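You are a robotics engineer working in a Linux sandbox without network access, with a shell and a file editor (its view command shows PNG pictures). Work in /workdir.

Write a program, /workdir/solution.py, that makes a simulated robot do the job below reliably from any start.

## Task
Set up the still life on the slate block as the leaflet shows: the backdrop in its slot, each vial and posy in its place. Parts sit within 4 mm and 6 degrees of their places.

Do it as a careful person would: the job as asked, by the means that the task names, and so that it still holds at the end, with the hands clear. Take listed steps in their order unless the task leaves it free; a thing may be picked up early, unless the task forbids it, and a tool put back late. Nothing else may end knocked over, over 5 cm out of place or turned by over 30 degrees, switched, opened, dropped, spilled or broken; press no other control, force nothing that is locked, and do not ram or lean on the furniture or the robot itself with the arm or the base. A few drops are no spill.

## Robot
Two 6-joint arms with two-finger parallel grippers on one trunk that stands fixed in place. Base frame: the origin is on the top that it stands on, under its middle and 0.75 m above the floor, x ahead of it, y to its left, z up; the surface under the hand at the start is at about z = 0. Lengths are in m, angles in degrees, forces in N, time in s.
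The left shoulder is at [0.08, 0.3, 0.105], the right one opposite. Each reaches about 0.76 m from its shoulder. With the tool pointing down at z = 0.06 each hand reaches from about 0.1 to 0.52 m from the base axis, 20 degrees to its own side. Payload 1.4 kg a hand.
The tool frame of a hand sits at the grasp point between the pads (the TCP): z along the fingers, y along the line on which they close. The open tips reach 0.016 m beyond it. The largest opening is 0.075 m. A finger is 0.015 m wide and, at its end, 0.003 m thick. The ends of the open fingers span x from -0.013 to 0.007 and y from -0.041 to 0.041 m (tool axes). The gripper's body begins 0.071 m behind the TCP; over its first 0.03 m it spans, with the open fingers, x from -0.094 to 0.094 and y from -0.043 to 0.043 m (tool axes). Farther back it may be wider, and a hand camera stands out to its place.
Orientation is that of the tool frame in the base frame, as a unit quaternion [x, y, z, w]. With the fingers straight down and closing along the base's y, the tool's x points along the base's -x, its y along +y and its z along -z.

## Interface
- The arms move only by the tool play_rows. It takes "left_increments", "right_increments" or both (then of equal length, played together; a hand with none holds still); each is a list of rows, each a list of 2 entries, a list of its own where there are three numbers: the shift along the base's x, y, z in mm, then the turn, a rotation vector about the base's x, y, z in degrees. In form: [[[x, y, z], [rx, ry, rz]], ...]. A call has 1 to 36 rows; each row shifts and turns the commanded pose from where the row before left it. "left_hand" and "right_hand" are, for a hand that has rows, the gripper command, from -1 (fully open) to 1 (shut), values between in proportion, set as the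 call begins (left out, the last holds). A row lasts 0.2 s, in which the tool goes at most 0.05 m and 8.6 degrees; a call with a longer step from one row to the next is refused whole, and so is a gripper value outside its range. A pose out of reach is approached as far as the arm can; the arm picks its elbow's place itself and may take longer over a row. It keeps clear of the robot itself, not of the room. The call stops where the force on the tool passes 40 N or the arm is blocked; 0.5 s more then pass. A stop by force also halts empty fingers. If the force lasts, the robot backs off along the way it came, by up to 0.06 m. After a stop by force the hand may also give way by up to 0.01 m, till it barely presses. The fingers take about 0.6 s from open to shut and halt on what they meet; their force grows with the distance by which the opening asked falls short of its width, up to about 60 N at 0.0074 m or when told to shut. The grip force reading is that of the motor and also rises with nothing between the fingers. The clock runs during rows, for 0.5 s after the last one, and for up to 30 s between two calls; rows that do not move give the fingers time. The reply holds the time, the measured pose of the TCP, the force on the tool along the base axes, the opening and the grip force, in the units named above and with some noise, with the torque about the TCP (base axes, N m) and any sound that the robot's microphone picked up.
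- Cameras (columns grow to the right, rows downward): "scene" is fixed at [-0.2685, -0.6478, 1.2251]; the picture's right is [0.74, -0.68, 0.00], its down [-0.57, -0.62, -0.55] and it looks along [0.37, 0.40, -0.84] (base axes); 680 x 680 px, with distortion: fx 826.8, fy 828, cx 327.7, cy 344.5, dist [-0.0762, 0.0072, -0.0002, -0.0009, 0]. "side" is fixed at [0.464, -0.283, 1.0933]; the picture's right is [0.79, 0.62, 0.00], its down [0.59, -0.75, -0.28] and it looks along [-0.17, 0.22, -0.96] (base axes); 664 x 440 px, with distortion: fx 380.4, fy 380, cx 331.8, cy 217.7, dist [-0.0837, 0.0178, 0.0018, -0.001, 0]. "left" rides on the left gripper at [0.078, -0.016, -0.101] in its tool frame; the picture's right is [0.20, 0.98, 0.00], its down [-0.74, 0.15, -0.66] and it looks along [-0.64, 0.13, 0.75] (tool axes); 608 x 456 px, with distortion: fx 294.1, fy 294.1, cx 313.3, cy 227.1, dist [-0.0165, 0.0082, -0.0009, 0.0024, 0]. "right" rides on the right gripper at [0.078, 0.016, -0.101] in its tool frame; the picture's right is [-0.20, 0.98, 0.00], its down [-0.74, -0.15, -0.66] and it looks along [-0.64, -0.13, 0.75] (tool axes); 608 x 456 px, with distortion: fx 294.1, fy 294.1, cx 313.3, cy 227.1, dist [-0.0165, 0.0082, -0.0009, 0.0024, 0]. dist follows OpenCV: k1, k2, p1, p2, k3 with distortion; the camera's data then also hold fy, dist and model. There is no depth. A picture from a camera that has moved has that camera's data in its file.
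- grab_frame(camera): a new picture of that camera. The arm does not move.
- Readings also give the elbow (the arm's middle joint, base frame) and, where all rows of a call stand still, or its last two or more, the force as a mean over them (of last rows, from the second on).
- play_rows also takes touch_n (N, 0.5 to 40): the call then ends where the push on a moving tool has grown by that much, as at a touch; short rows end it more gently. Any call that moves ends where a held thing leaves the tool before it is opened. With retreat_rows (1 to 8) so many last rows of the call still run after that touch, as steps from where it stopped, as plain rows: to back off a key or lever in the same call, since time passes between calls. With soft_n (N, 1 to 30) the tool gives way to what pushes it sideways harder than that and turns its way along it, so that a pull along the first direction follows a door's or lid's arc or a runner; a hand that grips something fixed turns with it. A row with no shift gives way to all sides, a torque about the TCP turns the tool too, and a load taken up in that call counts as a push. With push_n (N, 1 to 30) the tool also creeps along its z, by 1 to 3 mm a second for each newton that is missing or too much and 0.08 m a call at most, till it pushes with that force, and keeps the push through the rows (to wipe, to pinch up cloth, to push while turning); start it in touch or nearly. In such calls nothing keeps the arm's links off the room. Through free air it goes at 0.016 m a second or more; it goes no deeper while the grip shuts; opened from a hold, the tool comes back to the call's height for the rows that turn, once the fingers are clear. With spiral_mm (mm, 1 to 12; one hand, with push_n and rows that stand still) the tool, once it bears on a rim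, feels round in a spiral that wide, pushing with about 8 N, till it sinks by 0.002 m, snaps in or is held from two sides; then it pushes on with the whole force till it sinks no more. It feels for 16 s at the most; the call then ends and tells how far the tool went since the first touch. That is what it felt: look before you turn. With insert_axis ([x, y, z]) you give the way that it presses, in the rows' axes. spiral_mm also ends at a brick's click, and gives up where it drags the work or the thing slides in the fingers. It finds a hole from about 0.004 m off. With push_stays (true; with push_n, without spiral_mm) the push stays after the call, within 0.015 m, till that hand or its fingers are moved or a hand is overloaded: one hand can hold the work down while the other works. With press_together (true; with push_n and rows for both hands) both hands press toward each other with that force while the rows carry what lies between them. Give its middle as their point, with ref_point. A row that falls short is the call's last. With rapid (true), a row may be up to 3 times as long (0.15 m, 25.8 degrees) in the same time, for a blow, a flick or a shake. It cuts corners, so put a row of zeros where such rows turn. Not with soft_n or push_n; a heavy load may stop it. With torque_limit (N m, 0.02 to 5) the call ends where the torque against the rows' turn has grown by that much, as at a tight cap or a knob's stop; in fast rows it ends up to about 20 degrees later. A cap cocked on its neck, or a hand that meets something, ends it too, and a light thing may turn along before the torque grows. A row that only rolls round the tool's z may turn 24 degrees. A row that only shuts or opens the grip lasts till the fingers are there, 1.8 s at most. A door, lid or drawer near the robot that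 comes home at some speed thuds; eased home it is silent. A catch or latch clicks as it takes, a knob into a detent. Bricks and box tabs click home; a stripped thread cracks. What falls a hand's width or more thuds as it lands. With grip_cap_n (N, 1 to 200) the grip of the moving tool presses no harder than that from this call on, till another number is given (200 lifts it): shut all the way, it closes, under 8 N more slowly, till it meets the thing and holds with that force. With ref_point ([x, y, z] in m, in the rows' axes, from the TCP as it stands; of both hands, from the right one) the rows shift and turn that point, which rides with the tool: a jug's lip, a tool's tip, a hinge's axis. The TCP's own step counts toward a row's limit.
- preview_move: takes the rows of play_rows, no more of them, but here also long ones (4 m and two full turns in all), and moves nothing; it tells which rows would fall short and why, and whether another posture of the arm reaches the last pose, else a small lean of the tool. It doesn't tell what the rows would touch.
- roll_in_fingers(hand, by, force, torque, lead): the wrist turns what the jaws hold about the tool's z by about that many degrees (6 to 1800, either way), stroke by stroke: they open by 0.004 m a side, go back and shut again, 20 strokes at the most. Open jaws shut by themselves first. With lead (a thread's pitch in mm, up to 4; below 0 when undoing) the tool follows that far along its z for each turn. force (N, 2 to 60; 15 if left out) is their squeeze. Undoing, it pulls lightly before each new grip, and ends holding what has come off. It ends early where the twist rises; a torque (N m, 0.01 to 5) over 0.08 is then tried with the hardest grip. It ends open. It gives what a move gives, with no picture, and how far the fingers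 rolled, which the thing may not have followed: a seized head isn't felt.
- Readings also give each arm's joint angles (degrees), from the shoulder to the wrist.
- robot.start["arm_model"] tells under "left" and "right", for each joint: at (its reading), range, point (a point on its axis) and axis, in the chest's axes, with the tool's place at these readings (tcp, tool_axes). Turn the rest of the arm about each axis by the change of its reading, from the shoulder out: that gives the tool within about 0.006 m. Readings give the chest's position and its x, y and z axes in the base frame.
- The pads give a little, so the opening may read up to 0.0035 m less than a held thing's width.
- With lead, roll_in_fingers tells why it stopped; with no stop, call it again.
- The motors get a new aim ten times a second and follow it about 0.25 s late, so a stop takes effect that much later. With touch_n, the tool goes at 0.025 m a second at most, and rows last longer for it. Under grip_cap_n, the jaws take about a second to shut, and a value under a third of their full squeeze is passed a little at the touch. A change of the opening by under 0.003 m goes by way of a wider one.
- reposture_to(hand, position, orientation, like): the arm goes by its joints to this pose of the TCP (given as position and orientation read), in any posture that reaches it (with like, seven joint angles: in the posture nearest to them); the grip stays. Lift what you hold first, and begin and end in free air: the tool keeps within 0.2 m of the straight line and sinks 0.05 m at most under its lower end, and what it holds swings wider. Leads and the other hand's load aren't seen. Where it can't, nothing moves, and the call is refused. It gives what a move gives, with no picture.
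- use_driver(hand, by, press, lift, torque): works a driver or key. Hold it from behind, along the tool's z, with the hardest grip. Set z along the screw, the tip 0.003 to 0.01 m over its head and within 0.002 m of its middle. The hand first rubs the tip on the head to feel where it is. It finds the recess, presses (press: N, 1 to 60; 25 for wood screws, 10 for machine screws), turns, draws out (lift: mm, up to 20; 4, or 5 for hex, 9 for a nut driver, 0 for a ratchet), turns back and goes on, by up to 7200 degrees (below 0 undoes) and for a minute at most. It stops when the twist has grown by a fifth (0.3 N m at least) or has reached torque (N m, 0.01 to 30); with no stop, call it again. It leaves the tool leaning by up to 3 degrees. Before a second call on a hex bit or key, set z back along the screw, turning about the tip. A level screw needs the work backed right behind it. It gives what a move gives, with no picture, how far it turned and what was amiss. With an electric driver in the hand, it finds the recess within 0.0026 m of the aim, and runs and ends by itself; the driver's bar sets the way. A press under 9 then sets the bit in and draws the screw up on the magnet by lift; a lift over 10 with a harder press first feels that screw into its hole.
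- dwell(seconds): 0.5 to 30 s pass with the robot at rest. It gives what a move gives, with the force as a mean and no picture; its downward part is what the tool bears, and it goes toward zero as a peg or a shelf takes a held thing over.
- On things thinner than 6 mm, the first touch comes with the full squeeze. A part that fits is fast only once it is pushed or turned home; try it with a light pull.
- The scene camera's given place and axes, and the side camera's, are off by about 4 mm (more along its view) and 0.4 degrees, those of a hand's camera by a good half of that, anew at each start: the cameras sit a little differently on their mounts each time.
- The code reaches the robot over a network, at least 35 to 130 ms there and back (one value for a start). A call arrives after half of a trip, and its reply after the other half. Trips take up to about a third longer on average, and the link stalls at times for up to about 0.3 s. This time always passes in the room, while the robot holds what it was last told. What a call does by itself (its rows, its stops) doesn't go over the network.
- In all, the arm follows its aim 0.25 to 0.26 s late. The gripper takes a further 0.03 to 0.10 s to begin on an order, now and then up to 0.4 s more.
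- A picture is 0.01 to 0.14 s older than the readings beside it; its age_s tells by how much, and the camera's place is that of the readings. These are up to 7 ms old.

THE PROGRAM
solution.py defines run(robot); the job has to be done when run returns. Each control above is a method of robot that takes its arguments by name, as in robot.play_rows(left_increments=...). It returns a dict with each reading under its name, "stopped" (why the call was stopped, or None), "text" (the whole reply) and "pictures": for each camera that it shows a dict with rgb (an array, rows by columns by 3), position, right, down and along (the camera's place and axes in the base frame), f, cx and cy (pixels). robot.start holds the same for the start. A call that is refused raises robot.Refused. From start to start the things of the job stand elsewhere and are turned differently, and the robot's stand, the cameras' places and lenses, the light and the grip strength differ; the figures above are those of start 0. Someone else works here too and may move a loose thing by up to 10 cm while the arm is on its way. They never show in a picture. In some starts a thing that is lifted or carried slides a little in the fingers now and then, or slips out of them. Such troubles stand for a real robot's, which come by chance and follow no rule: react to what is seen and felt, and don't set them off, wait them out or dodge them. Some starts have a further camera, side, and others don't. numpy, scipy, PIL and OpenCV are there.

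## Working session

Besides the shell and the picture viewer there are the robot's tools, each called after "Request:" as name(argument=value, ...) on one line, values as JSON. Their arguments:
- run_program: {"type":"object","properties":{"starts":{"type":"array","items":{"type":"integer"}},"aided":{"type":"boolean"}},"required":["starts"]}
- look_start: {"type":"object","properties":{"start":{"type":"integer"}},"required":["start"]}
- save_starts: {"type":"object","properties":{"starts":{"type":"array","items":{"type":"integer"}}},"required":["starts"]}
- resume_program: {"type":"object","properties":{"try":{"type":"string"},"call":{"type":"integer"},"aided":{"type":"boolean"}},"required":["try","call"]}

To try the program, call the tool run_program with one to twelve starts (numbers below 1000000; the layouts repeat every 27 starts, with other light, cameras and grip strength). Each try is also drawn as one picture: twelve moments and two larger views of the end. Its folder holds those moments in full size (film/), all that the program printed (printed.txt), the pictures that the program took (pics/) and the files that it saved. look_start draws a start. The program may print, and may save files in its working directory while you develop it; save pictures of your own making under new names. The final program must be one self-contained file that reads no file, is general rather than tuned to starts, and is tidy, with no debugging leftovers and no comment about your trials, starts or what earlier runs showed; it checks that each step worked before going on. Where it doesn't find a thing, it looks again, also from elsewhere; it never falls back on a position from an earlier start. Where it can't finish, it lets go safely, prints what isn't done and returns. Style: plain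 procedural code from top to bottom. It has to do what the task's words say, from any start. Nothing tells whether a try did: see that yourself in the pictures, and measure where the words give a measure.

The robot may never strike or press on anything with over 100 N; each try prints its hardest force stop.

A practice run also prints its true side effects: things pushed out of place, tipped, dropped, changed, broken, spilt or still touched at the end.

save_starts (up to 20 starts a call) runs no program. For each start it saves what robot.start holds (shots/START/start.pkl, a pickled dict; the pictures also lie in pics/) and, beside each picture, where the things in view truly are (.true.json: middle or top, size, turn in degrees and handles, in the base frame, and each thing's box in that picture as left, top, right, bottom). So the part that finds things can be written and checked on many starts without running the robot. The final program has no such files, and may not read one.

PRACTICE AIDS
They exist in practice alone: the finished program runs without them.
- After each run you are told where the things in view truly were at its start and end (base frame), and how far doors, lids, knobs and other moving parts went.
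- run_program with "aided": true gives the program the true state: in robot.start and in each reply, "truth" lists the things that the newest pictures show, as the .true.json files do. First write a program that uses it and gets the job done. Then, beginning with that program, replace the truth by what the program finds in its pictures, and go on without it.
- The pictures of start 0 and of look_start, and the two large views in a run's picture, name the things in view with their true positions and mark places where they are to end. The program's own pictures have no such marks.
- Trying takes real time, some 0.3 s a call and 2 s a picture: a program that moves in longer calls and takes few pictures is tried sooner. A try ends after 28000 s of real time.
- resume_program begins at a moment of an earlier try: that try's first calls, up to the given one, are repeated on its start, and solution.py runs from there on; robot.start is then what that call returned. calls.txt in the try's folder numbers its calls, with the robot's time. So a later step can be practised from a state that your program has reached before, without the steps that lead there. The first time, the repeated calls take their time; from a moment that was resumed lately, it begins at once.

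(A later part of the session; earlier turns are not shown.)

```bash
cd /workdir && cat src/h_hand.py
```

```text
from g_map import *
# ---------------------------------------------------------------- taking, passing and setting down

# How a part may lie off its grip, in the tool's axes: held firmly, after a little slide, and after a long one.
FIRM_DOUBT = np.array([0.0015, 0.001, 0.0015, 0.012, 0.018, 0.012])
SLID_DOUBTS = ((0.008, 0.001, 0.008, 0.012, 0.1, 0.012), (0.02, 0.0015, 0.02, 0.015, 0.25, 0.015))
SQUEEZE = {"board": 200, "vial": 200, "posy": 12}


def squared(grip):
    """The grip as the shut fingers make it: the part midway between them and square to them."""
    grip = flat_frame(0, 0, np.pi / 2 - yaw_of(grip[:3, 1])) @ grip
    return frame(about(1, -np.arctan2(grip[0, 2], -grip[2, 2])) @ np.diag([-1.0, 1, -1]), grip[:3, 3] * [1, 0, 1])


def parked(job):
    return dict(job, q=PARKED)


def exit_of(choice):
    """The move, in the tool's frame, that frees the open fingers."""
    return inverse(choice["parts"][0] @ choice["grip"]) @ choice["away"]


def approach(job, hand, pose):
    """Brings the tool to a pose, looking shortly before it whether all things are still where they were."""
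    goal, room = joints_for(hand, pose)
    check(room > -0.02, f"the {hand} arm doesn't reach that far")
    postures = clear_way(job, hand, goal, 0.035)
    far = postures[np.linalg.norm((tool_pose(hand, postures) - pose)[:, :3, 3], axis=1) > 0.075]
    if len(far):
        travel(job, hand, far[-1])
        glance(job, [hand] + job["fixed"])
    travel(job, hand, goal)


def reach_and_grip(job, name, choice):
    hand, planned = choice["hand"], job["world"][name]
    set_fingers(job, hand, OPENING[kind_of(name)], 1)
    approach(job, hand, choice["away"])
    glance(job, [hand] + job["fixed"])
    change = job["world"][name] @ inverse(planned)
    target = change @ choice["parts"][0] @ choice["grip"]
    if np.linalg.norm((tool_of(job, hand) - change @ choice["away"])[:3, 3]) > 0.004:
        settle(job, hand, change @ choice["away"], 0.003)
    job["exit"][hand] = OPENING[kind_of(name)], exit_of(choice)
    check(not glide(job, hand, target), f"the {hand} hand was stopped on its way to the {title_of(name)}")
    settle(job, hand, target, 0.002, 1.2)
    set_fingers(job, hand, THICKNESS[kind_of(name)] + 0.005, 1)
    set_fingers(job, hand, 0.0, 4, grip_cap_n=SQUEEZE[kind_of(name)])
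    if job["width"][hand] > THICKNESS[kind_of(name)]:
        set_fingers(job, hand, 0.0, 4)
    log("  gripped", name, "change", mm(target, choice["parts"][0] @ choice["grip"]), "width", job["width"][hand], "miss", mm(tool_of(job, hand), target))  # DEV
    job["held"][hand] = name, squared(inverse(job["world"][name]) @ tool_of(job, hand))
    job["done"].discard(name)
    job["tilt seen"] = False
    carry_along(job, hand)


def let_go(job, hand, leave):
    name = job["held"].pop(hand)[0]
    job["exit"][hand] = LETTING_GO[kind_of(name)], leave
    set_fingers(job, hand, THICKNESS[kind_of(name)] + 0.003, 5)
    set_fingers(job, hand, LETTING_GO[kind_of(name)], 2)
    check(not glide(job, hand, tool_of(job, hand) @ leave), f"the {hand} hand was stopped on leaving the {title_of(name)}")
    del job["exit"][hand]


def measure_grip(job, hand, wanted=0.0025):
    """Sees how the part now lies in the fingers; it counts as held firmly unless the pictures tell against that."""
    name, grip = job["held"][hand]
    for doubt in SLID_DOUBTS:
        expect(job, name, tool_of(job, hand) @ inverse(squared(grip)), doubt, squared(grip))
        verdict = inspect(job, name, 0 * UP, wanted)
        index = job["spots"][name]["index"]
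        slide, spread = job["value"][index], job["spread"][np.ix_(index, index)]
        log("  measured", name, verdict, "in tool", slide * MM, "sd", np.sqrt(np.diag(spread)) * MM, "chi", (slide @ np.linalg.solve(spread + np.diag(FIRM_DOUBT) ** 2, slide)).round(1), "true err", true_error(job, name))  # DEV
        if verdict > 0:
            job["tilt seen"] |= spread[4, 4] < 0.025 ** 2
            if slide @ np.linalg.solve(spread + np.diag(FIRM_DOUBT) ** 2, slide) < 12:
                job["doubt"][index] = FIRM_DOUBT
                adjust(job)
                log("    firm", job["value"][index] * MM, "true err", true_error(job, name))  # DEV
            job["held"][hand] = name, inverse(job["world"][name]) @ tool_of(job, hand)
            return verdict
    carry_along(job, hand)
    return verdict


def watch(job, hand):
    along_pads = tool_of(job, hand)[:3, 0:3:2]
    view_closely(job, job["held"][hand][0], along_pads @ along_pads.T)


def hold_out(job, hand):
    """Brings a held part out into the open."""
    name, grip = job["held"][hand]
    park(job, OTHER[hand])
    yaw, lean = RANDOM.uniform(-1, 1, (2, 4000)) * [[np.pi], [0.6]]
    poses = frame(about(2, yaw) @ about(1, lean), RANDOM.uniform((0.15, -0.25, 0.06), (0.5, 0.25, 0.3), (4000, 3)))
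    q, room = joints_for(hand, poses @ grip)
    q, poses = q[room > 0.08], poses[room > 0.08]
    if len(q):
        gaps = clearance(hand, q, obstacles_for(job, hand, [name], 0.035), job["width"][hand], load_of(name, grip), 0.07)
        if gaps.max() > 0.03:
            travel(job, hand, q[np.argmax(gaps - 0.08 * abs(poses[:, 1, 3]))])


def show(job, hand):
    """Shows a held part to the other hand's camera, to see how it lies in the fingers."""
    hold_out(job, hand)
    watch(job, hand)
    measure_grip(job, hand, 0.0015)
    job["tilt seen"] = True


def hand_over(job, giver):
    name, grip = job["held"][giver]
    plan = plan_handover(job, giver, name, squared(grip))
    log("HANDOVER", round(plan["score"], 3), gs(plan.get("grip", grip)))  # DEV
    check(plan["score"] > TIGHT, f"the {name} can't be passed to the other hand")
    travel(job, giver, joints_for(giver, plan["parts"][0] @ grip)[0])
    check(measure_grip(job, giver, 0.004) > 0, f"the {name} isn't seen in the {giver} hand")
    change = job["world"][name] @ inverse(plan["parts"][0])
    reach_and_grip(job, name, dict(plan, parts=change @ plan["parts"], away=change @ plan["away"]))
    let_go(job, giver, inverse(grip) @ shifted(grip, plan["leave"]))
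    park(job, giver)


def put_down(job, hand, pose):
    name, grip = job["held"][hand]
    choice = rate(job, hand, name, pose, grip[None])[0]
    check(choice["score"] > 0, f"the {title_of(name)} can't be put down there")
    approach(job, hand, choice["parts"][1] @ grip)
    measure_grip(job, hand, 0.004)
    grip = job["held"][hand][1]
    check(joints_for(hand, choice["parts"] @ grip)[1].min() > -0.02, f"the {title_of(name)} has slid too far in the fingers")
    settle(job, hand, shifted(choice["parts"][0], (0.026 if name == "board" else 0.012) * UP) @ grip, 0.003)
    glide(job, hand, shifted(choice["parts"][0], -0.001 * UP) @ grip, 0.003)
    log("  down", mm(job["world"][name], choice["parts"][0]), "true err", true_error(job, name))  # DEV
    let_go(job, hand, exit_of(choice))
    expect(job, name, pose)
    confirm(job, name)


def confirm(job, name):
    """Looks closely whether a loose thing is where it is taken to be; if not, it counts as lost."""
    if name in job["spots"] and inspect(job, name, middle_of(name), 0.002) < 1:
        del job["spots"][name]
        check(False, f"the {title_of(name)} isn't seen where it should be")
    log("  confirmed", name, "true err", true_error(job, name))  # DEV


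# ---------------------------------------------------------------- setting a part in

# A part enters its opening edge first. An entry holds the opening's pose, that edge in the part's frame, and axes
# whose x and y point toward it. A step holds its rows; the edge's offset from the opening (x, y, z in mm); the part's
# lean toward x and y (degrees); and the push on the edge (x, y, z in N).

def course(job, hand, entry, steps):
    """Row by row through the steps: the tool's poses, the leading edge's places and the pushes on it."""
    mouth, edge, axes = entry
    steps = np.array(steps, float)
    rows = np.array([np.interp(np.arange(1, steps[:, 0].sum() + 1), steps[:, 0].cumsum(), column) for column in steps.T[1:]]).T
    edges = mouth @ frame(turn(np.cross(UP, np.radians(rows[:, 3:6]) * [1, 1, 0] @ axes)), edge + 0.001 * rows[:, :3] @ axes)
    return edges @ frame(position=-edge) @ job["held"][hand][1], edges[:, :3, 3], rows[:, 5:] @ axes @ mouth[:3, :3].T


def lead(job, hand, entry, steps):
    """Bears the held part through the steps, and tells the offset at which its leading edge ends."""
    mouth, edge, axes = entry
    bear(job, hand, *course(job, hand, entry, steps))
    offset = 1000 * axes @ (apply(inverse(mouth) @ job["world"][job["held"][hand][0]], edge) - edge)
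    DEV.setdefault("led", []).append(offset.round(1))  # DEV
    return offset


def poise(job, hand, mouth, start, leans):
    """Holds the part just over its opening, by an entry and one of the leans that leave the arm room."""
    name, options = job["held"][hand][0], []
    obstacles = obstacles_for(job, hand, [name])
    for lean in 8 * leans:
        if name == "board":
            axes = np.diag([*RANDOM.choice((-1, 1), 2), 1.0])
            entry = mouth, np.array([BOARD_HALF, BOARD_THICK / 2, 0]) @ axes, axes
        else:
            axes = about(2, RANDOM.uniform(0, 2 * np.pi))
            entry = mouth, THICKNESS[kind_of(name)] / 2 * axes[0], axes
        poses, edges, _ = course(job, hand, entry, [(1, *start, *lean, 0, 0, 0), (1, 0, 0, -8, *lean, 0, 0, 0)])
        room = room_score(hand, *joints_for(hand, poses), obstacles, job["width"][hand])
        options.append((min(room, 0.008) * (1 - 0.15 * leans.index(lean)), entry, lean, poses[0], edges[0]))
    room, entry, lean, pose, edge = max(options, key=lambda option: option[0])
    check(room > 0, f"there is no room to offer the {title_of(name)} to its place")
    glide(job, hand, pose)
    settle(job, hand, pose, 0.002, 1.2, apply(inverse(pose), edge))
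    DEV["led"] = [lean, np.sign(apply(job["held"][hand][1], (-.044, 0, -.166))[0] * entry[1][0]), (1000 * entry[2] @ (apply(inverse(mouth) @ job["world"][name], entry[1]) - entry[1])).round(1)]  # DEV
    return entry, lean


def rubbing(depth, lean, down, around):
    """Steps that press the edge down and push it round in a growing spiral."""
    return [(1, 0, 0, -depth, *lean, *around * (0.3 + 0.03 * k) * (about(2, k * np.pi / 4)[:2, 0] + [lean[0] / 30, 0]), -down)
            for k in range(24)]


def offer_board(job, hand, mouth):
    """Lands a corner beside the slot, creeps it in, slides it to the slot's end and levels the board."""
    entry, lean = poise(job, hand, mouth, (-6, -2, 5), [(4, 9), (4, 6), (4, 2), (2.5, 2)])
    offset = lead(job, hand, entry, [(0, -6, -2, 5, *lean, 0, 0, 0), (4, -6, -2, -1, *lean, 0, 0, 0), (4, -6, -2, -3, *lean, 0, 0, -1.5)])
    for push in (0.5, 1, 1.5, 2.1, 2.8):
        if offset[2] > -3.5 and offset[1] < 4:
            offset = lead(job, hand, entry, [(0, -6, 0, -3, *lean, 0, 0, -1.5), (3, -6, 0, -3, *lean, 0, push, -1.5),
                                             (3, -6, 0, -3, *lean, 0, push, -1.5), (2, -6, 0, -4, *lean, 0, 0, -1.5),
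                                             (4, -6, 0, -4, *lean, 0, 0, -1.5)])
    tilted = lean[0], 0
    offset = lead(job, hand, entry, [(0, -6, 0, -4, *lean, 0, 0, -1.5), (7, -6, 0, -7, *tilted, 0, 0, -1.2), (3, -5, 0, -8, *tilted, 0, 0, -0.8)])
    if offset[2] < -3.5 and abs(offset[1]) < 6:
        lead(job, hand, entry, [(0, -5, 0, -8, *tilted, 0, 0, -0.6), (7, 3, 0, -9, *tilted, 0.6, 0, -0.4),
                                (10, 2, 0, -10, 1, 0, 0.6, 0, 0), (5, 1, 0, -14, 0, 0, 0.3, 0, 0), (3, 0, 0, -14, 0, 0, 0, 0, 0)])


def offer_vial(job, hand, mouth):
    """Dips the foot's edge into the hole, rubs till it is centred and rights the vial."""
    entry, lean = poise(job, hand, mouth, (-1.2, 0, 5), [(8, 0), (5, 0), (1, 0)])
    offset = lead(job, hand, entry, [(0, -1.2, 0, 5, *lean, 0, 0, 0), (4, -1.2, 0, -1, *lean, 0, 0, 0), (4, -1.2, 0, -3, *lean, 0, 0, -2.6)])
    if offset[2] > -6:
        lead(job, hand, entry, rubbing(3, lean, 2.6, 1.9))
    offset = lead(job, hand, entry, [(0, 0, 0, -3, *lean, 0.7, 0, -2.6), (10, 0, 0, -8, 0, 0, 0.7, 0, -2.6), (3, 0, 0, -12, 0, 0, 0, 0, -1)])
    if offset[2] > -8:
        lead(job, hand, entry, rubbing(5, (0, 0), 2.6, 2.2) + [(4, 0, 0, -12, 0, 0, 0, 0, -1)])


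def offer_posy(job, hand, mouth):
    """Lowers the stem's end lightly into the vial, feeling round for the mouth if it lands on the rim."""
    entry, lean = poise(job, hand, mouth, (0, 0, 6), [(4, 0), (2, 0), (0, 0)])
    offset = lead(job, hand, entry, [(0, 0, 0, 6, *lean, 0, 0, 0), (5, 0, 0, -1, *lean, 0, 0, 0), (6, 1, 0, -5, *lean, 0, 0, -0.4)])
    if offset[2] > -4:
        lead(job, hand, entry, rubbing(3, lean, 0.8, 0.6))
    lead(job, hand, entry, [(0, 1, 0, -5, *lean, 0, 0, -0.4), (9, 0, 0, -12, 0, 0, 0, 0, 0), (3, 0, 0, -12, 0, 0, 0, 0, 0)])


def entered(job, name, mouth):
    foot = apply(inverse(mouth), job["world"][name][:3, 3])
    return foot[2] < -0.0065 and np.hypot(*foot[:2]) < 0.007


def lower(job, hand, poses, leave):
    """Lowers a part that has entered its opening through these poses, and lets it go at rest."""
    name, grip = job["held"][hand]
    steps, end = [job["world"][name], *poses], poses[-1]
    line = np.concatenate([blend(a, b, int(np.linalg.norm((a - b)[:3, 3]) / 0.003) + 2) for a, b in zip(steps, steps[1:])] + [[end] * 4])
    bear(job, hand, line @ grip, line[:, :3, 3], -UP * (name not in POSIES))
    if name not in POSIES and job["world"][name][2, 3] > end[2, 3] + 0.003:
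        lead(job, hand, (end, 0 * UP, np.eye(3)), rubbing(0, (0, 0), 2.5, 1)[8:] + [(4, 0, 0, 0, 0, 0, 0, 0, -1)])
    log("  deep", (six_of(inverse(end) @ job["world"][name]) * MM).round(1))  # DEV
    check(job["world"][name][2, 3] < end[2, 3] + 0.009, f"the {title_of(name)} jams on its way in")
    if name == "board":  # one wall of the slot, just touched, keeps it upright
        side = RANDOM.choice((-1, 1))
        end = end @ frame(about(0, -0.006 * side), (0, 0.001 * side, 0.0015))
    settle(job, hand, end @ grip, 0.01, 1.1)
    log("  rest", (six_of(inverse(end) @ job["world"][name]) * MM).round(1), "true off", true_offset(name))  # DEV
    let_go(job, hand, leave)
    review(job, name)


def set_in(job, hand, choice):
    """Sets the held part into its place, unless it lies so differently in the fingers that a new plan is needed."""
    name, grip = job["held"][hand]
    above = choice["parts"][-1]
    mouth = above @ frame(position=-HOVER * UP)
    higher = shifted(above, np.outer((0.022, 0.015, 0.008, 0), UP)) @ grip
    room = room_score(hand, *joints_for(hand, higher[None]), obstacles_for(job, hand, [name]), job["width"][hand])
    approach(job, hand, higher[np.minimum(room, 0.008).argmax()])
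    watch(job, hand)
    for wanted in (0.0035, 0.0035, 0.002):
        measure_grip(job, hand, wanted)
        save(job, name)  # DEV
        if name in POSIES and not job["tilt seen"]:
            return show(job, hand)
        if np.linalg.norm(six_of(inverse(grip) @ job["held"][hand][1]) * [1, 1, 1, 0.06, 0.06, 0.06]) > 0.008:
            return None
        {"board": offer_board, "vial": offer_vial, "posy": offer_posy}[kind_of(name)](job, hand, mouth)
        log("OFFER", name, int(entered(job, name, mouth)), *DEV["led"], "true off", true_offset(name))  # DEV
        inside = entered(job, name, mouth)
        if inside and name in POSIES:  # it may as well have gone down beside the vial
            inside = measure_grip(job, hand, 0.01) >= 0 and entered(job, name, shifted(mouth, 0.003 * UP))
        if inside:
            return lower(job, hand, choice["parts"][-2::-1], exit_of(choice))
        rise(job, hand, above[2, 3] - job["world"][name][2, 3])
    return check(False, f"the {title_of(name)} doesn't go into its place")


def rise(job, hand, height):
    name = job["held"][hand][0]
    check(not glide(job, hand, shifted(tool_of(job, hand), height * UP), 0.005), f"the {title_of(name)} doesn't come free")


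def review(job, name):
    """Measures how a part stands in its place; it is done only if it is seen there."""
    job["done"].discard(name)
    expect(job, name, place_of(name, job["world"]["block"]), SEATED_DOUBT[kind_of(name)])
    try:
        verdict = inspect(job, name, middle_of(name), 0.001 if name in ("board", "pink") else 0.002)
    finally:
        del job["spots"][name]
    log("REVIEW", name, verdict, (1000 * off_place(job, name) @ job["world"]["block"][:3, :3]).round(1), "true", true_offset(name))  # DEV
    check(verdict > 0, f"the {title_of(name)} isn't seen in its place")
    job["done"].add(name)


def upright(job, name, pose):
    """The pose in a part's place that is turned like this one."""
    place = place_of(name, job["world"]["block"])
    spin = yaw_of((inverse(place) @ pose)[:3, 0])
    return place @ flat_frame(0, 0, np.pi * round(spin / np.pi) if name == "board" else spin)


def straighten(job, name):
    """Grips a part that leans or stands high in its place, and sets it down again, upright."""
    grips, dislike = grips_of(name)
    choices = [choice for hand in HANDS for choice in rate(parked(job), hand, name, job["world"][name], grips)]
    room = [joints_for(choice["hand"], upright(job, name, choice["parts"][0]) @ choice["grip"] @ [np.eye(4), exit_of(choice)])[1].min()
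            if choice["score"] > 0 else -1 for choice in choices]
    scores = np.minimum(scores_of(choices), TIGHT + 0.2 * np.array(room))
    merit = np.minimum(scores, ROOMY) + np.tile(0.03 * grips[:, 2, 3] - dislike, 2)
    best = np.argmax((scores > 0.005) + merit * RANDOM.uniform(0.85, 1, len(merit)))
    job["straightened"][name] += 1
    log("STRAIGHTEN", name, round(scores[best], 3), choices[best].get("hand"), gs(choices[best].get("grip", grips[0])))  # DEV
    if scores[best] > 0.005:
        hand = choices[best]["hand"]
        park(job, OTHER[hand])
        reach_and_grip(job, name, choices[best])
        lower(job, hand, [upright(job, name, job["world"][name])], exit_of(choices[best]))


def bring(job, name):
    """Brings a part to its place, or to where it can be taken by a better grip."""
    score, choice, spot = plan_transfer(parked(job), name)
    check(score > 0, f"no grip brings the {title_of(name)} to its place")
    hand = next(iter(job["held"]), None) or choice["hand"]
    log("PLAN", name, round(score, 3), hand, "held" if job["held"] else gs(choice["grip"]), None if spot is None else spot[:3, 3])  # DEV
    park(job, OTHER[hand])
    if not job["held"]:
        reach_and_grip(job, name, choice)
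        if name == "board":
            job["world"]["holder"] = holder_of(job["world"][name])
        rise(job, hand, 0.03)
    if spot is not None:
        return put_down(job, hand, spot)
    for passes in range(4):
        choice = rate(parked(job), hand, name, place_of(name, job["world"]["block"]), job["held"][hand][1][None], True)[0]
        if choice["score"] > 0.4 * score or name != "board" or passes == 3:
            break
        hand_over(job, hand)
        hand = OTHER[hand]
    check(choice["score"] > 0, f"the {title_of(name)} can't be set in with this grip")
    set_in(job, hand, choice)
```

```bash
cd /workdir && cat src/i_run.py dev.py build.py
```

```text
from h_hand import *
# ---------------------------------------------------------------- the job

STEPS = (("board",), VIALS, POSIES)
WELL_PLACED = 0.003
MOST_STRAIGHTENINGS, MOST_MISHAPS, MOST_ROUNDS = 7, 10, 90


def lost_things(job):
    known = {*job["spots"], *job["done"], *(name for name, _ in job["held"].values())}
    return [name for name in THINGS if name not in known]


def find_lost(job, views):
    """Searches these views for what has been moved or has fallen; tells whether everything is known again."""
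    table = job["world"]["table"]
    for name in lost_things(job):
        if name == "block":
            more = [(job["world"][name], None), (find_near(views, name, job["world"][name])[0], None)]
        else:
            more = [(place_of(name, job["world"]["block"]), SEATED_DOUBT[kind_of(name)])]
            more += [(pose, None) for pose in (find_fallen(views, name, table) if name in COLUMN else ())]
        if find(job, name, views, more):
            log("FOUND", name, job["world"][name][:3, 3] * 1000, job["world"][name][:3, 2], "true err", true_error(job, name))  # DEV
            if name == "block":
                job["world"].update({part: place_of(part, job["world"][name]) for part in job["done"]})
            elif np.linalg.norm(off_place(job, name)) < 0.015:
                del job["spots"][name]
                job["done"].add(name)
            job["unconfirmed"].add(name)
    return not lost_things(job)


def follow_bystanders(job):
    """Notes where the leaflet and the stem rest are now, should the newest pictures show them moved."""
    views = list({view["name"]: view for view in job["views"]}.values())
    for name in ("leaflet", "rest"):
        old = job["world"][name]
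        pose, score = find_near(views, name, old)
        log("  bystander", name, round(score, 2), match(views, name, old[None], 0.008)[0].round(2), mm(pose, old)[[0, 1, 5]])  # DEV
        if score > 2 * match(views, name, old[None], 0.008)[0][0] + 0.1:
            job["world"][name] = pose


def look_for_lost(job):
    cameras = job["fixed"] + list(HANDS)
    if lost_things(job):
        glance(job, cameras)
    return find_lost(job, job["views"][-len(cameras):])


def hunt(job):
    """Looks from other sides: where a lost thing was, where it seems to be now, and all over the table."""
    first, name = job["views"][-1]["number"], lost_things(job)[0]
    job["world"]["unseen"] = frame(position=-0.14 * UP * (name in COLUMN))
    try:
        for near in [job["world"][name][:3, 3]] * 2 + [None] * 2:
            look_around(job, job["hunches"].pop(lost_things(job)[0], near))
            if find_lost(job, [view for view in job["views"] if view["number"] > first]):
                break
    finally:
        del job["world"]["unseen"]


def back_off(job, hand):
    """Lifts a held part clear, or takes an empty hand away from what it was at and parks it."""
    if hand in job["held"]:
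        name, grip = job["held"][hand]
        for _ in range(4):
            if clearance(hand, job["q"][hand], obstacles_for(job, hand, [name]), job["width"][hand], load_of(name, grip))[0] < 0:
                rise(job, hand, 0.025)
        return
    if hand in job["exit"]:
        width, leave = job["exit"].pop(hand)
        set_fingers(job, hand, width)
        q, room = joints_for(hand, tool_of(job, hand) @ leave)
        if room > -0.05 and clearance(hand, q, obstacles_for(job, hand, lost_things(job)), width)[0] > -0.003:
            glide(job, hand, tool_of(job, hand) @ leave)
    park(job, hand)


def drop_lost_holds(job):
    job["held"] = {hand: hold for hand, hold in job["held"].items() if holding(job, hand)}


def recover(job):
    """After a trouble: gets the hands clear and finds again, also from elsewhere, what is not where it was."""
    take_readings(job, job["robot"].dwell(seconds=1.5))
    drop_lost_holds(job)
    job["hunches"].clear()
    look_for_lost(job)
    for hand in sorted(HANDS, key=lambda hand: hand in job["exit"]):
        back_off(job, hand)
    if not look_for_lost(job):
        for hand in job["held"]:
            hold_out(job, hand)
        hunt(job)
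    check(not lost_things(job), "not found: " + ", ".join(map(title_of, lost_things(job))))
    while job["unconfirmed"]:
        confirm(job, job["unconfirmed"].pop())
    for hand in job["held"]:
        show(job, hand)


def crooked_parts(job):
    return [name for name in THINGS if name in job["done"] and job["straightened"][name] < MOST_STRAIGHTENINGS
            and np.linalg.norm(off_place(job, name) * [1, 1, 0.3 if name in POSIES else 0.7]) > WELL_PLACED]


def work_on(job):
    """Does the next piece of the job; tells whether nothing is left to do."""
    waiting = next(filter(None, ([name for name in names if name not in job["done"]] for names in STEPS)), [])
    if not job["calibrated"]:
        calibrate(job)
    elif job["held"]:
        bring(job, next(iter(job["held"].values()))[0])
    elif crooked_parts(job):
        straighten(job, crooked_parts(job)[0])
    elif waiting:
        follow_bystanders(job)
        bring(job, next_part(parked(job), waiting) if len(waiting) > 1 else waiting[0])
    else:
        for hand in HANDS:
            park(job, hand)
        for name in ("board",) + POSIES:
            review(job, name)
        return not crooked_parts(job)
    if waiting and set(waiting) <= set(VIALS) & job["done"]:
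        review(job, "board")
    return False


def put_away(job):
    """Puts down whatever is still held, and parks the hands."""
    drop_lost_holds(job)
    for hand in sorted(HANDS, key=lambda hand: hand in job["exit"]):
        back_off(job, hand)
        if hand in job["held"]:
            name, grip = job["held"][hand]
            poses = [shifted(job["world"]["holder"], 0.006 * UP)] if name == "board" else free_spots(job, name, 80)
            put_down(job, hand, max(poses, key=lambda pose: rate(job, hand, name, pose, grip[None])[0]["score"]))
            park(job, hand)


def attempt(job, action):
    """Runs an action; gives its result and the trouble that ended it, if any."""
    try:
        return action(job), None
    except (RuntimeError, job["robot"].Refused) as trouble:
        log("TROUBLE", trouble, [f.name for f in traceback.extract_tb(trouble.__traceback__)][1:-1]); save(job, "trouble")  # DEV
        print(trouble)
        return None, trouble


def run(robot):
    robot = Wrap(robot)  # DEV
    job = begin(robot)
    trouble = attempt(job, survey)[1]
    most_done = 0
    for _ in range(MOST_ROUNDS if not lost_things(job) else 0):
        trouble = trouble and attempt(job, recover)[1]
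        finished, trouble = (False, trouble) if trouble else attempt(job, work_on)
        job["mishaps"] = 0 if len(job["done"]) > most_done else job["mishaps"] + bool(trouble)
        most_done = max(most_done, len(job["done"]))
        if finished or job["mishaps"] > MOST_MISHAPS:
            break
    for _ in range(3):
        if not attempt(job, put_away)[1]:
            break
    missing = [title_of(name) for name in THINGS[1:] if name not in job["done"] or np.hypot(*off_place(job, name)[:2]) > 0.004]
    print("Not in its place: " + ", ".join(missing) if missing else "The still life is set up.")
    log("END", *[(name, true_offset(name)) for name in THINGS[1:]]); save(job, "end")  # DEV
import resource, pickle, time, os, traceback
np.set_printoptions(precision=2,suppress=True,linewidth=190)
DEV={'calls':0,'n':0}
def log(*a):
    with open('dev.txt','a') as f: print('[%d %.0fs cpu%.0f]'%(DEV['calls'],DEV.get('clock',0),time.process_time()),*a,file=f)
class Wrap:
    def __init__(s,r): s.r=r; s.start=r.start; s.Refused=r.Refused
    def __getattr__(s,k):
        def f(**kw):
            out=getattr(s.r,k)(**kw); DEV['calls']+=1; DEV['clock']=out.get('clock',DEV.get('clock',0))
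            if out.get('truth'): DEV['truth']=out['truth']
            with open('calls.pkl','ab') as g: pickle.dump((DEV['calls'],k,kw,{a:b for a,b in out.items() if a!='pictures'}),g)
            if out.get('stopped'): log('STOPPED',out['stopped'])
            return out
        return f
_make_view=make_view
def make_view(name,picture):
    v=_make_view(name,picture); DEV['n']+=1; os.makedirs('v',exist_ok=True)
    v['file']='v/%03d_%s.png'%(DEV['n'],name); v['call']=DEV['calls']; v['dir']=os.getcwd()
    cv2.imwrite(v['file'],np.asarray(picture['rgb'],np.uint8)[...,::-1]); return v
_mask=mask_robot
def mask_robot(view,joints,widths,mount):
    view['robot']=(dict(joints),dict(widths),mount); _mask(view,joints,widths,mount); DEV.setdefault('views',[]).append(view)
def save(job,tag):
    maps=[(v,{k:v.pop(k) for k in('rgb','free') if k in v}) for v in DEV['views']]
    pickle.dump(({k:x for k,x in job.items() if k!='robot'},STAND,JOINT_OFFSET,DEV),open('job_%03d_%s.pkl'%(DEV['calls'],tag),'wb'))
    for v,m in maps: v.update(m)
    log('saved',tag,'MB',resource.getrusage(0).ru_maxrss//1024)
def revive(v):
    v['rgb']=cv2.imread(v['dir']+'/'+v['file'])[...,::-1].copy(); v['number']=next(VIEW_NUMBERS); _mask(v,*v['robot'])
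def restore(robot,path):
    job,a,b,c=pickle.load(open(path,'rb')); STAND.update(a); JOINT_OFFSET.update(b); DEV.update(c); job['robot']=robot
    for v in job['views']: revive(v)
    if robot: take_readings(job,{k:v for k,v in robot.start.items() if k!='pictures'}) if 'left_position' in robot.start else None
    return job
_sight=sight
def sight(job,view,name):
    n=len(job.get('log',[])); r=_sight(job,view,name)
    if len(job.get('log',[]))>n:
        f=job['log'][-1][2]; f['verdict']=r
        with open('sight.txt','a') as g: print(DEV['calls'],view['file'],name,r,f['hits'],f['visible'],file=g)
    return r
MM=np.array([1e3]*3+[57.3]*3)
def mm(a,b): return np.r_[(a-b)[:3,3]*1e3,np.degrees(turn_vector(a[:3,:3]@b[:3,:3].T))].round(1)
def gs(g): return '(%d,%d,%d)'%(g[0,3]*1000,g[2,3]*1000,round(np.degrees(np.arctan2(g[0,2],-g[2,2]))))
TRUE={'slate block':'block','backdrop board':'board','short glass vial':'green','medium glass vial':'blue','tall glass vial':'orange','pink dried posy':'pink','teal dried posy':'teal','yellow dried posy':'yellow'}
def _true(name):
    T={TRUE.get(t['name']):t for t in DEV.get('truth',[])}
    if 'block' in T: DEV['tblock']=T['block']
    if name not in T or 'tblock' not in DEV: return None
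    b=DEV['tblock']; return apply(inverse(flat_frame(*b['centre'][:2],np.radians(b['yaw']))),T[name]['centre']),T[name].get('tilt')
def true_offset(name):
    t=_true(name)
    return t and '%s tilt %s'%(((t[0]-apply(place_of(name,np.eye(4)),middle_of(name)))*1000).round(1),t[1])
def true_error(job,name):
    t=_true(name)
    return t and '%s tilt %.1f/%s'%(((apply(inverse(job['world']['block'])@job['world'][name],middle_of(name))-t[0])*1000).round(1),np.degrees(np.arccos(min(1,job['world'][name][2,2]))),t[1])
import glob,re,sys
parts=[]
for f in sorted(glob.glob('/workdir/src/[a-z]_*.py')):
    s=re.sub(r'^from [a-z]_\w+ import \*\n','',open(f).read(),flags=re.M)
    if len(sys.argv)==1: s=re.sub(r'^.*# DEV\n','',s,flags=re.M)
    parts.append(s.strip('\n'))
for f in sys.argv[1:]: parts.append(open(f).read())
open('/workdir/solution.py','w').write('\n\n\n'.join(parts)+'\n')
compile(open('/workdir/solution.py').read(),'solution.py','exec')
```

```bash
cd /workdir && cat src/g_map.py src/b_cam.py
```

```text
from d_see import *
from f_move import *
# ---------------------------------------------------------------- one estimate of arms, cameras and things

# What is unknown of an arm: its joints' offsets, play and sag, its camera's mount and its foot.
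ARM_DOUBT = 0.001 * np.array([9, 9, 9, 35, 35, 35, 2, 1, 1, 1, 1, 1.3, 0.01, 1.3, 1, 12, 10, 4, 0.01, 3, 1, 2, 2, 2,
                              2.2, 2.2, 2.2, 3.5, 3.5, 3.5, 6, 4, 4, 8, 12, 7])
MOUNT_PART, STAND_PART = slice(24, 30), slice(30, 36)
FIXED_CAMERA_DOUBT = np.array([0.004, 0.004, 0.007, 0.007, 0.007, 0.007])
HAND_VIEW_DOUBT = np.array([0.0004] * 3 + [0.0015] * 3)
RESTING_DOUBT = {"block": (0.01, 0.01, 1e-5, 1e-5, 1e-5, 0.06), "board": (0.01, 0.01, 0.0005, 0.02, 0.002, 0.08),
                 "vial": (0.01, 0.01, 0.0003, 0.002, 0.002, 1e-5), "lying": (0.001, 0.01, 0.01, 0.06, 0.025, 1e-5)}
SEATED_DOUBT = {"board": (0.001, 0.0005, 0.003, 0.035, 0.02, 0.003), "vial": (0.0005, 0.0005, 0.008, 0.01, 0.01, 1e-5),
                "posy": (0.001, 0.001, 0.0015, 0.03, 0.03, 1e-5)}
LEAST_COLOUR = {"vial": 0.08, "posy": 0.2}


def new_unknowns(job, doubt):
    doubt, first = np.array(doubt, float), len(job["value"])
    job["value"], job["doubt"] = np.r_[job["value"], 0 * doubt], np.r_[job["doubt"], doubt]
    job["spread"] = block_diag(job["spread"], np.diag(doubt ** 2))
    return first + np.arange(len(doubt))


def expect(job, name, pose, doubt=None, hinge=np.eye(4)):
    """From now on the thing is taken to be near this pose: resting on the table, or within a doubt about a hinge."""
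    if doubt is None:
        doubt = RESTING_DOUBT[kind_of(name) if pose[2, 2] > 0.5 else "lying"]
        hinge = frame(position=POSY_HEAD * UP if name in POSIES else middle_of(name))
    job["world"][name] = pose
    job["spots"][name] = {"pose": pose, "hinge": hinge, "index": new_unknowns(job, doubt)}


def spot_pose(job, spot):
    return spot["pose"] @ spot["hinge"] @ nudge(job["value"][spot["index"]]) @ inverse(spot["hinge"])


def camera_pose(view, values):
    name = view["name"]
    if name not in HANDS:
        return view["read"] @ nudge(values)
    foot = frame(position=FOOT[name])
    tool = motor_pose(name, view["angles"] + joint_error(name, view["angles"], view["trend"], values))
    return foot @ nudge(values[..., STAND_PART]) @ inverse(foot) @ tool @ view["mount"] @ nudge(values[..., MOUNT_PART] + values[..., len(ARM_DOUBT):])


def take_view(job, name, picture=None):
    view = make_view(name, picture or job["robot"].grab_frame(camera=name)["pictures"][name])
    view["index"] = job["index"][name]
    view["gripped"] = {part: job["width"][hand] for hand, (part, _) in job["held"].items()}
    view["in hand"], view["seated"] = job["held"].get(name, [None])[0], set(job["done"])
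    if name in HANDS:
        view["index"] = np.r_[view["index"], new_unknowns(job, HAND_VIEW_DOUBT)]
        view["angles"], view["trend"] = motor_angles(name, view["read"] @ inverse(MOUNT[name])), job["trend"][name]
        view["mount"] = MOUNT[name]
    values = job["value"][view["index"]]
    view["pose"] = camera_pose(view, values)
    view["slopes"] = six_of(inverse(view["pose"]) @ camera_pose(view, values + 1e-6 * np.eye(len(values)))).T / 1e-6
    mask_robot(view, job["q"], job["width"], MOUNT[name] @ nudge(values[MOUNT_PART]) if name in HANDS else None)
    for old in job["views"][:-40]:
        del old["rgb"], old["free"]
    job["views"] = job["views"][-40:] + [view]
    return view


def slopes_of(view, spot, seen):
    """How a thing's pose before a camera changes with the unknowns, and which these are."""
    return np.hstack([adjoint(spot["hinge"]), -adjoint(inverse(seen)) @ view["slopes"]]), np.r_[spot["index"], view["index"]]


def blockers_for(job, names):
    return [solid for other, pose in job["world"].items() if other not in (*names, "table", "unseen") for solid in solids(other, pose)]


def sight(job, view, name):
    """Looks for a thing where it is expected: 1 if it is there (and noted), -1 if not, 0 if the view can't tell."""
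    spot, pose, blockers = job["spots"][name], job["world"][name], blockers_for(job, [name])
    slopes, index = slopes_of(view, spot, inverse(view["pose"]) @ pose)
    spread = slopes @ job["spread"][np.ix_(index, index)] @ slopes.T + np.diag([0.0005] * 3 + [0.003] * 3) ** 2
    local = apply(inverse(view["pose"]) @ pose, middle_of(name))
    if local[2] < 0.3 * np.linalg.norm(local) or match([view], name, pose[None], 0.004)[1][0] < 0.1:
        return 0
    starts = [(pose, 6)] + [(pose, 14)] * (name == view["in hand"])
    if np.sqrt(np.trace(spread[:3, :3])) * view["f"][0] / local[2] > 2:
        starts.append((search([view], name, pose[None], 2 * np.linalg.cholesky(spread), gap=0.008)[0], 6))
    found = max((fit(view, name, pose, 4 * spread, blockers, *start) for start in starts), key=lambda f: f["hits"] * f["share"])
    job.setdefault("log", []).append((name, view, found))  # DEV
    if found["visible"] < (15 if name in COLUMN else 25 if name == "block" and found["share"] > 0.75 else 50):
        return int(name in POSIES and colour_shares([view], name, pose, blockers).sum() > 0.5)
    if found["share"] < 0.55:
        return -1 if found["share"] < 0.4 else 0
    seen = inverse(view["pose"]) @ found["pose"]
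    depth = np.r_[local @ seen[:3, :3] * {"vial": 0.03, "posy": 0.15}.get(kind_of(name), 0.003), 0, 0, 0]
    nod = adjoint(frame(position=middle_of(name)))[:, 3:] @ np.cross(unit(local) @ seen[:3, :3], UP) * 0.1 * (name in COLUMN)
    flaws = adjoint(frame(position=middle_of(name))) * ([0.1] * 3 + [8 if name in COLUMN else 1] * 3) * local[2] / view["f"][0]
    noise = np.outer(depth, depth) + np.outer(nod, nod) + flaws @ flaws.T
    weight = found["information"] @ np.linalg.inv(np.eye(6) + noise @ found["information"])
    job["sightings"].append({"view": view, "spot": spot, "seen": seen, "weight": weight, "rest": found["rest"],
                             "hits": found["hits"], "trust": 1.0})
    job["sightings"][-1]["name"] = name  # DEV
    return 1


def adjust(job):
    """Solves for all unknowns so that they best explain all sightings; those that don't agree lose their trust."""
    value = job["value"]
    for round_ in range(3):
        matrix, pull = np.diag(job["doubt"] ** -2), value / job["doubt"] ** 2
        for note in job["sightings"]:
            view, spot = note["view"], note["spot"]
            if "slopes" not in note:
                note["slopes"], note["index"] = slopes_of(view, spot, note["seen"])
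            miss = note["slopes"] @ value[note["index"]]
            if "rgb" in view:
                note["base"] = six_of(inverse(view["pose"] @ note["seen"]) @ spot_pose(job, spot)) + note["rest"] - miss
            miss = miss + note["base"]
            if round_:
                note["trust"] = 1 / (1 + miss @ note["weight"] @ miss / 16)
            weighted = note["trust"] * note["slopes"].T @ note["weight"]
            matrix[np.ix_(note["index"], note["index"])] += weighted @ note["slopes"]
            pull[note["index"]] += weighted @ miss
        value -= np.linalg.solve(matrix, pull)
        for view in job["views"]:
            view["pose"] = camera_pose(view, value[view["index"]])
    job["spread"] = np.linalg.inv(matrix)
    job["world"].update({name: spot_pose(job, spot) for name, spot in job["spots"].items()})
    for hand in HANDS:
        foot = frame(position=FOOT[hand])
        STAND[hand] = foot @ nudge(arm_values(job, hand)[STAND_PART]) @ inverse(foot)
        JOINT_OFFSET[hand] = arm_values(job, hand)[:6]
    take_readings(job, job["reply"])


def astray(job, note, name):
    """Whether a sighting disagrees with all else, and by more than a flaw in the picture could cause."""
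    view, points = note["view"], outline_points(job, name)
    seen = apply(view["pose"] @ note["seen"] @ inverse(job["world"][name]), points)
    return (note["trust"] < 0.12 and np.median(np.linalg.norm(seen - points, axis=1)) > 0.003
            and np.median(np.linalg.norm(project(view, seen) - project(view, points), axis=1)) > 2)


def look(job, camera):
    """Takes a picture and tells for each thing whether it is where it is expected."""
    view = take_view(job, camera)
    verdicts = {name: sight(job, view, name) for name in job["spots"]}
    if 1 in verdicts.values():
        adjust(job)
    for note in job["sightings"]:
        for name in verdicts:
            if note["view"] is view and note["spot"] is job["spots"][name] and astray(job, note, name):
                verdicts[name] = -1
    return verdicts


def glance(job, cameras, sought=None):
    """Tells how far these cameras agree that the sought thing is there; any other thing that has gone is a trouble."""
    verdicts = [look(job, camera) for camera in cameras]
    totals = {name: sum(verdict[name] for verdict in verdicts) for name in job["spots"]}
    gone = [name for name in totals if totals[name] < 0 and name != sought]
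    for name in gone:
        del job["spots"][name]
    check(not gone, "no longer seen where it was: " + ", ".join(map(title_of, gone)))
    return totals.get(sought)


def find(job, name, views, more=()):
    """Searches the views for a thing anywhere on the table or in further poses; the one whose outline fits best counts."""
    best, most = None, -1
    for pose, doubt in [(find_anywhere(views, name, job["world"]["table"])[0], None), *more]:
        trial = dict(job, world=dict(job["world"]), spots=dict(job["spots"]), sightings=[])
        expect(trial, name, pose, doubt)
        if name == "block":
            trial["world"].update({part: place_of(part, pose) for part in job["done"]})
        if name == "board" and doubt is None:
            trial["world"]["holder"] = holder_of(pose)
        if name in COLUMN:
            shares = colour_shares(views, name, pose, blockers_for(trial, [name]))
            if shares.sum() <= LEAST_COLOUR[kind_of(name)] * len(shares):
                continue
        verdicts = [sight(trial, view, name) for view in views]
        eyes = {view["number"] if view["name"] in HANDS else view["name"] for view, verdict in zip(views, verdicts) if verdict > 0}
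        hits = sum(note["hits"] for note in trial["sightings"]) * verdicts.count(1) / max(np.count_nonzero(verdicts), 1)
        log("    try", name, (pose[:3, 3] * 1000).round(), pose[:3, 2], verdicts, round(hits))  # DEV
        if sum(verdicts) > 0:
            job["hunches"][name] = apply(pose, middle_of(name))
            if len(eyes) > (pose is not job["world"].get(name)) and hits > most:
                best, most = trial, hits
    if best:
        job.update(best, sightings=job["sightings"] + best["sightings"])
        adjust(job)
    return best is not None


def viewpoints(job, hand, names, points, near, far):
    """Postures from which a hand's camera sees these points of things: the postures, the eyes and the share in sight."""
    count, middle = 12000, np.mean(points, 0)
    along = unit(RANDOM.normal(size=(count, 3)))
    along[:, 2] = -abs(along[:, 2])
    right = unit(np.cross(RANDOM.normal(size=(count, 3)), along))
    axes = np.stack([right, np.cross(along, right), along], -1)
    cameras = frame(axes @ about(1, RANDOM.uniform(-0.4, 0.4, count)) @ about(0, RANDOM.uniform(-0.45, -0.25, count)),
                    middle - along * RANDOM.uniform(near, far, (count, 1)))
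    q, room = joints_for(hand, cameras @ inverse(MOUNT[hand]))
    q, cameras = q[room > 0.06][:1500], cameras[room > 0.06][:1500]
    if len(q):
        clear = clearance(hand, q, obstacles_for(job, hand, berth=0.06 if job["held"] else 0.035), job["width"][hand]) > 0.03
        q, cameras = q[clear], cameras[clear]
    eyes = cameras[:, :3, 3]
    x, y, z = np.moveaxis((points - eyes[:, None]) @ cameras[:, :3, :3], -1, 0)
    in_picture = (abs(x) < 0.93 * z) & (y > -0.7 * z) & (y < np.maximum(-0.2 * z, abs(x) - 0.45 * z))
    unhidden = in_sight(eyes[:, None], points, blockers_for(job, names) + body_solids(hand, job["q"][OTHER[hand]]))
    return q, eyes, (in_picture & unhidden).mean(1)


def outline_points(job, name):
    points = np.vstack([stroke_[0] for stroke_ in rough_outline(name)])
    return apply(job["world"][name], points[points[:, 2] < (0.125 if name in POSIES else 1)])


def free_hands(job):
    return [hand for hand in HANDS if hand not in job["held"]]


def doubt_at(job, name, point):
    """The covariance of a point of a thing, in the base's axes; height counts less."""
    spot = job["spots"][name]
    slopes = np.diag([1, 1, 0.5]) @ job["world"][name][:3, :3] @ adjoint(shifted(spot["hinge"], -point))[:3]
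    return slopes @ job["spread"][np.ix_(spot["index"], spot["index"])] @ slopes.T


def view_closely(job, name, doubt):
    """Brings a free hand's camera near a part, to look across the way in which it is in doubt; lists the hand that went."""
    base, points = VIAL_OF.get(name, "block"), outline_points(job, name)
    if np.linalg.norm(off_place(job, name)) < 0.15:
        points = np.vstack([points, outline_points(job, base)[::3]])
    options = []
    for hand, (near, far) in itertools.product(free_hands(job), ((0.16, 0.38), (0.38, 0.65))):
        q, eyes, share = viewpoints(job, hand, [name, base], points, near, far)
        offsets = eyes - points.mean(0)
        merit = (3 * share - 2 * (unit(offsets) @ doubt * unit(offsets)).sum(1) / np.trace(doubt) - 3 * np.linalg.norm(offsets, axis=1)
                 - (name in COLUMN) * unit(offsets)[:, 2] ** 2 - 0.3 * np.linalg.norm((q - job["q"][hand]) * JOINT_LEVER, axis=1))
        options += [(merit[k] + RANDOM.uniform(0, 0.2), hand, q[k]) for k in np.flatnonzero(share > 0.4)]
    if not options:
        return []
    _, hand, posture = max(options, key=lambda option: option[0])
    return [hand] if try_travel(job, hand, posture) else []


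def inspect(job, name, point, wanted):
    """Looks at a part, also from nearer, till a point of it is known to so many metres; above 0 if it is where expected."""
    middle = apply(job["world"][name], middle_of(name))
    cameras = [camera for camera in free_hands(job) + job["fixed"] + list(job["held"])
               if camera not in HANDS or unit(apply(inverse(tool_of(job, camera) @ MOUNT[camera]), middle))[2] > 0.55]
    verdict = glance(job, cameras, name)
    for _ in range(2 if wanted > 0.0015 else 4):
        doubt = doubt_at(job, name, point)
        log("    inspect", name, verdict, np.sqrt(np.linalg.eigvalsh(doubt)[-1]).round(4))  # DEV
        if verdict < 1 or np.linalg.eigvalsh(doubt)[-1] > wanted ** 2:
            verdict += glance(job, view_closely(job, name, doubt), name)
    return verdict


def off_place(job, name):
    return apply(job["world"][name], middle_of(name)) - apply(place_of(name, job["world"]["block"]), middle_of(name))


def survey(job):
    """Finds the table and all things from high up, looking again from elsewhere for those not seen at first."""
    for camera in job["fixed"]:
        take_view(job, camera, job["robot"].start["pictures"][camera])
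    table = find_table(job["views"])[0]
    for hand in HANDS:
        lift_clear(job, hand, table)
    for hand, inward in zip(HANDS, (-1, 1)):
        set_fingers(job, hand, 0.03, 1)
        for angle in (1.2, 0.6, 0.0):
            try_travel(job, hand, LOOKOUT + inward * np.array([angle, 0, 0, 0, 0, 1.7]))
            for camera in [hand] + job["fixed"] * (angle > 1):
                take_view(job, camera)
    job["world"]["unseen"] = np.eye(4)
    for _ in range(6):
        if find_all(job):
            del job["world"]["unseen"]
            return
        look_around(job)
    check(False, "not found: " + ", ".join(name for name in THINGS if name not in job["world"]))


def find_all(job):
    views, fixed = job["views"], [view for view in job["views"] if view["name"] not in HANDS]
    job["world"]["table"] = find_table(views)[0]
    if "block" not in job["spots"] and not (find(job, "block", fixed) and anchor(job, views) or find(job, "block", views)):
        return False
    job["world"]["table"] = find_table(views)[0]
    for name in ("leaflet", "rest"):
        job["world"][name] = find_anywhere(views, name, job["world"]["table"])[0]
    return all([name in job["spots"] or find(job, name, views) for name in THINGS])


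def anchor(job, views):
    for view in views:
        if view["name"] in HANDS and sight(job, view, "block") > 0:
            adjust(job)
    return True


def look_around(job, near=None):
    """More pictures of the table, or of the part of it near a point, with both hands and the fixed cameras."""
    for hand in 2 * free_hands(job):
        point = FOOT[hand] + RANDOM.uniform((0.1, -0.3, 0), (0.5, 0.3, 0)) if near is None else (near + RANDOM.normal(0, 0.05, 3)) * [1, 1, 0]
        q, eyes, share = viewpoints(job, hand, THINGS, point[None] + 0.04 * UP, 0.3, 0.6)
        if len(q) and try_travel(job, hand, q[np.argmax(share + unit(eyes - point)[:, 2])]):
            look(job, hand)
    for camera in job["fixed"]:
        look(job, camera)


def calibrate(job):
    """Views the block and the board from very different postures, which shows how each arm is off."""
    for hand in HANDS:
        used = [job["q"][hand]]
        for name in ("block", "board", "block", "block", "orange", "block", "teal", "block", "block"):
            for near, far in ((0.2, 0.33), (0.3, 0.5)):
                q, _, share = viewpoints(job, hand, [name], outline_points(job, name), near + 0.06 * (name == "board"), far)
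                q = q[share > 0.65]
                if len(q) > 15:
                    apart = np.linalg.norm((q[:, None] - np.array(used)) * [1, 1, 1, 1, 1, 0.6], axis=2)
                    used.append(q[np.argmax(apart.min(1) - 0.25 * apart[:, -1])])
                    try_travel(job, hand, used[-1])
                    if -1 in look(job, hand).values():
                        glance(job, job["fixed"] + [hand])
                    break
        park(job, hand)
    job["sightings"] = []
    expect(job, "block", job["world"]["block"], [1e-5] * 6)
    for view in job["views"]:
        for name in THINGS:
            sight(job, view, name)
    adjust(job)
    for name in ("table", "leaflet", "rest"):
        job["world"][name] = search(job["views"], name, job["world"][name][None], np.diag([0.02, 0.02, 0, 0, 0, 0.05]))[0]
    job["world"]["holder"] = holder_of(job["world"]["board"])
    job["calibrated"] = True
    save(job, "cal")  # DEV


def begin(robot):
    job = {"robot": robot, "fixed": [name for name in robot.start["pictures"] if name not in HANDS],
           "value": np.zeros(0), "doubt": np.zeros(0), "spread": np.zeros((0, 0)), "index": {},
           "views": [], "sightings": [], "spots": {}, "world": {}, "held": {}, "exit": {}, "done": set(), "mishaps": 0,
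           "straightened": dict.fromkeys(THINGS, 0), "hunches": {}, "unconfirmed": set(), "calibrated": False, "tilt seen": False,
           "read": {}, "q": {}, "width": {}, "trend": {hand: np.zeros(6) for hand in HANDS},
           "droop": {hand: np.zeros(6) for hand in HANDS}}
    for hand in HANDS:
        STAND[hand], JOINT_OFFSET[hand] = np.eye(4), np.zeros(6)
        job["index"][hand] = new_unknowns(job, ARM_DOUBT)
    for camera in job["fixed"]:
        job["index"][camera] = new_unknowns(job, FIXED_CAMERA_DOUBT)
    take_readings(job, robot.start)
    job["aim"] = dict(job["read"])
    return job
from a_kin import *
# ---------------------------------------------------------------- cameras

MOUNT = {"left": nudge([0.0782, -0.0162, -0.101, -0.5996, -0.4877, 1.3039]),
         "right": nudge([0.0782, 0.0162, -0.101, -0.515, -0.6322, 1.69])}
VIEW_NUMBERS = itertools.count()


def make_view(name, picture):
    axes = np.array([picture["right"], picture["down"], picture["along"]], float).T
    return {"name": name, "number": next(VIEW_NUMBERS), "rgb": np.array(picture["rgb"], np.uint8),
            "f": np.array([picture["f"], picture.get("fy", picture["f"])], float),
            "c": np.array([picture["cx"], picture["cy"]], float),
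            "dist": np.array(picture.get("dist", np.zeros(5)), float),
            "read": frame(turn(turn_vector(axes)), picture["position"]),
            "pose": frame(turn(turn_vector(axes)), picture["position"])}


def pixels(view, local):
    """Pixels of points given in the camera's frame; far outside the picture for what it cannot see."""
    depth = np.maximum(local[..., 2], 1e-6)
    x, y = np.clip(local[..., 0] / depth, -20, 20), np.clip(local[..., 1] / depth, -20, 20)
    k1, k2, p1, p2, k3 = view["dist"].tolist()
    (fx, fy), (cx, cy) = view["f"].tolist(), view["c"].tolist()
    r2 = np.minimum(x * x + y * y, 2.5)
    gain = 1 + r2 * (k1 + r2 * (k2 + r2 * k3)) + 2 * (p1 * y + p2 * x)
    return np.stack([(x * gain + p2 * r2) * fx + cx, (y * gain + p1 * r2) * fy + cy], -1)


def project(view, points):
    return pixels(view, apply(inverse(view["pose"]), points))


def rays(view, uv):
    """Unit rays through pixels, in the camera's frame."""
    matrix = np.array([[view["f"][0], 0, view["c"][0]], [0, view["f"][1], view["c"][1]], [0, 0, 1]])
    flat = cv2.undistortPoints(np.asarray(uv, float).reshape(-1, 1, 2), matrix, view["dist"])[:, 0]
    return unit(np.c_[flat, np.ones(len(flat))])


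def on_level(view, uv, z):
    way = rays(view, uv) @ view["pose"][:3, :3].T
    eye = view["pose"][:3, 3]
    return eye + way * ((z - eye[2]) / np.minimum(way[:, 2:], -1e-3))


def sample(image, uv):
    """Bilinear samples of an image at pixels (..., 2); zero outside."""
    flat = np.asarray(uv, np.float32).reshape(-1, 2)
    grid = np.zeros((-(-max(len(flat), 1) // 512) * 512, 2), np.float32)
    grid[:len(flat)] = flat
    out = cv2.remap(image, grid.reshape(-1, 512, 2), None, cv2.INTER_LINEAR)
    return out.reshape((-1,) + image.shape[2:])[:len(flat)].reshape(np.shape(uv)[:-1] + image.shape[2:])
```

```bash
cd /workdir && cat tmp/d.sh tmp/st.py; df -h /workdir | tail -1; free -m
```

```text
awk -v a=$2 -v b=$3 '{n=substr($1,2)+0} n>=a&&n<=b' /workdir/runs/$1/dev.txt | grep -v "bystander\|saved\|inspect" | grep -E "${4:-.}" | sed 's/ cpu[0-9]*//; s/  */ /g' | cut -c1-${5:-230}
import re,sys,glob,collections,numpy as np
np.set_printoptions(precision=1,suppress=True,linewidth=200)
kind=lambda n:'vial' if n in('blue','green','orange') else 'board' if n=='board' else 'posy'
vec=lambda s:np.array(s.split(),float)
for d in sorted(sum((glob.glob('/workdir/runs/%s/dev.txt'%a) for a in sys.argv[1:]),[])):
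    out=[];err=None;last=None
    for l in open(d):
        m=re.search(r'(measured (\w+) (-?\d+)|firm).*true err \[(.*?)\] tilt (.*)',l)
        if m:
            err=vec(m[4]); v=m[3] or v; tl=m[5]
        m=re.search(r'OFFER (\w+) (\d)',l)
        if m:
            if m[1]!=last: out.append('\n   '+m[1]); last=m[1]
            out.append(m[2]+('' if err is None or np.linalg.norm(err)<3 else '(%s v%s %.0f,%.0f,%.0f)'%(l.split()[0][1:],v,*err)))
    print(d[14:-8],' '.join(out).replace('\n   ','| '))
/dev/vda        252G  6.3G   75G   8% /
               total        used        free      shared  buff/cache   available
Mem:            3984         361        3367          13         494        3623
Swap:              0           0           0
```

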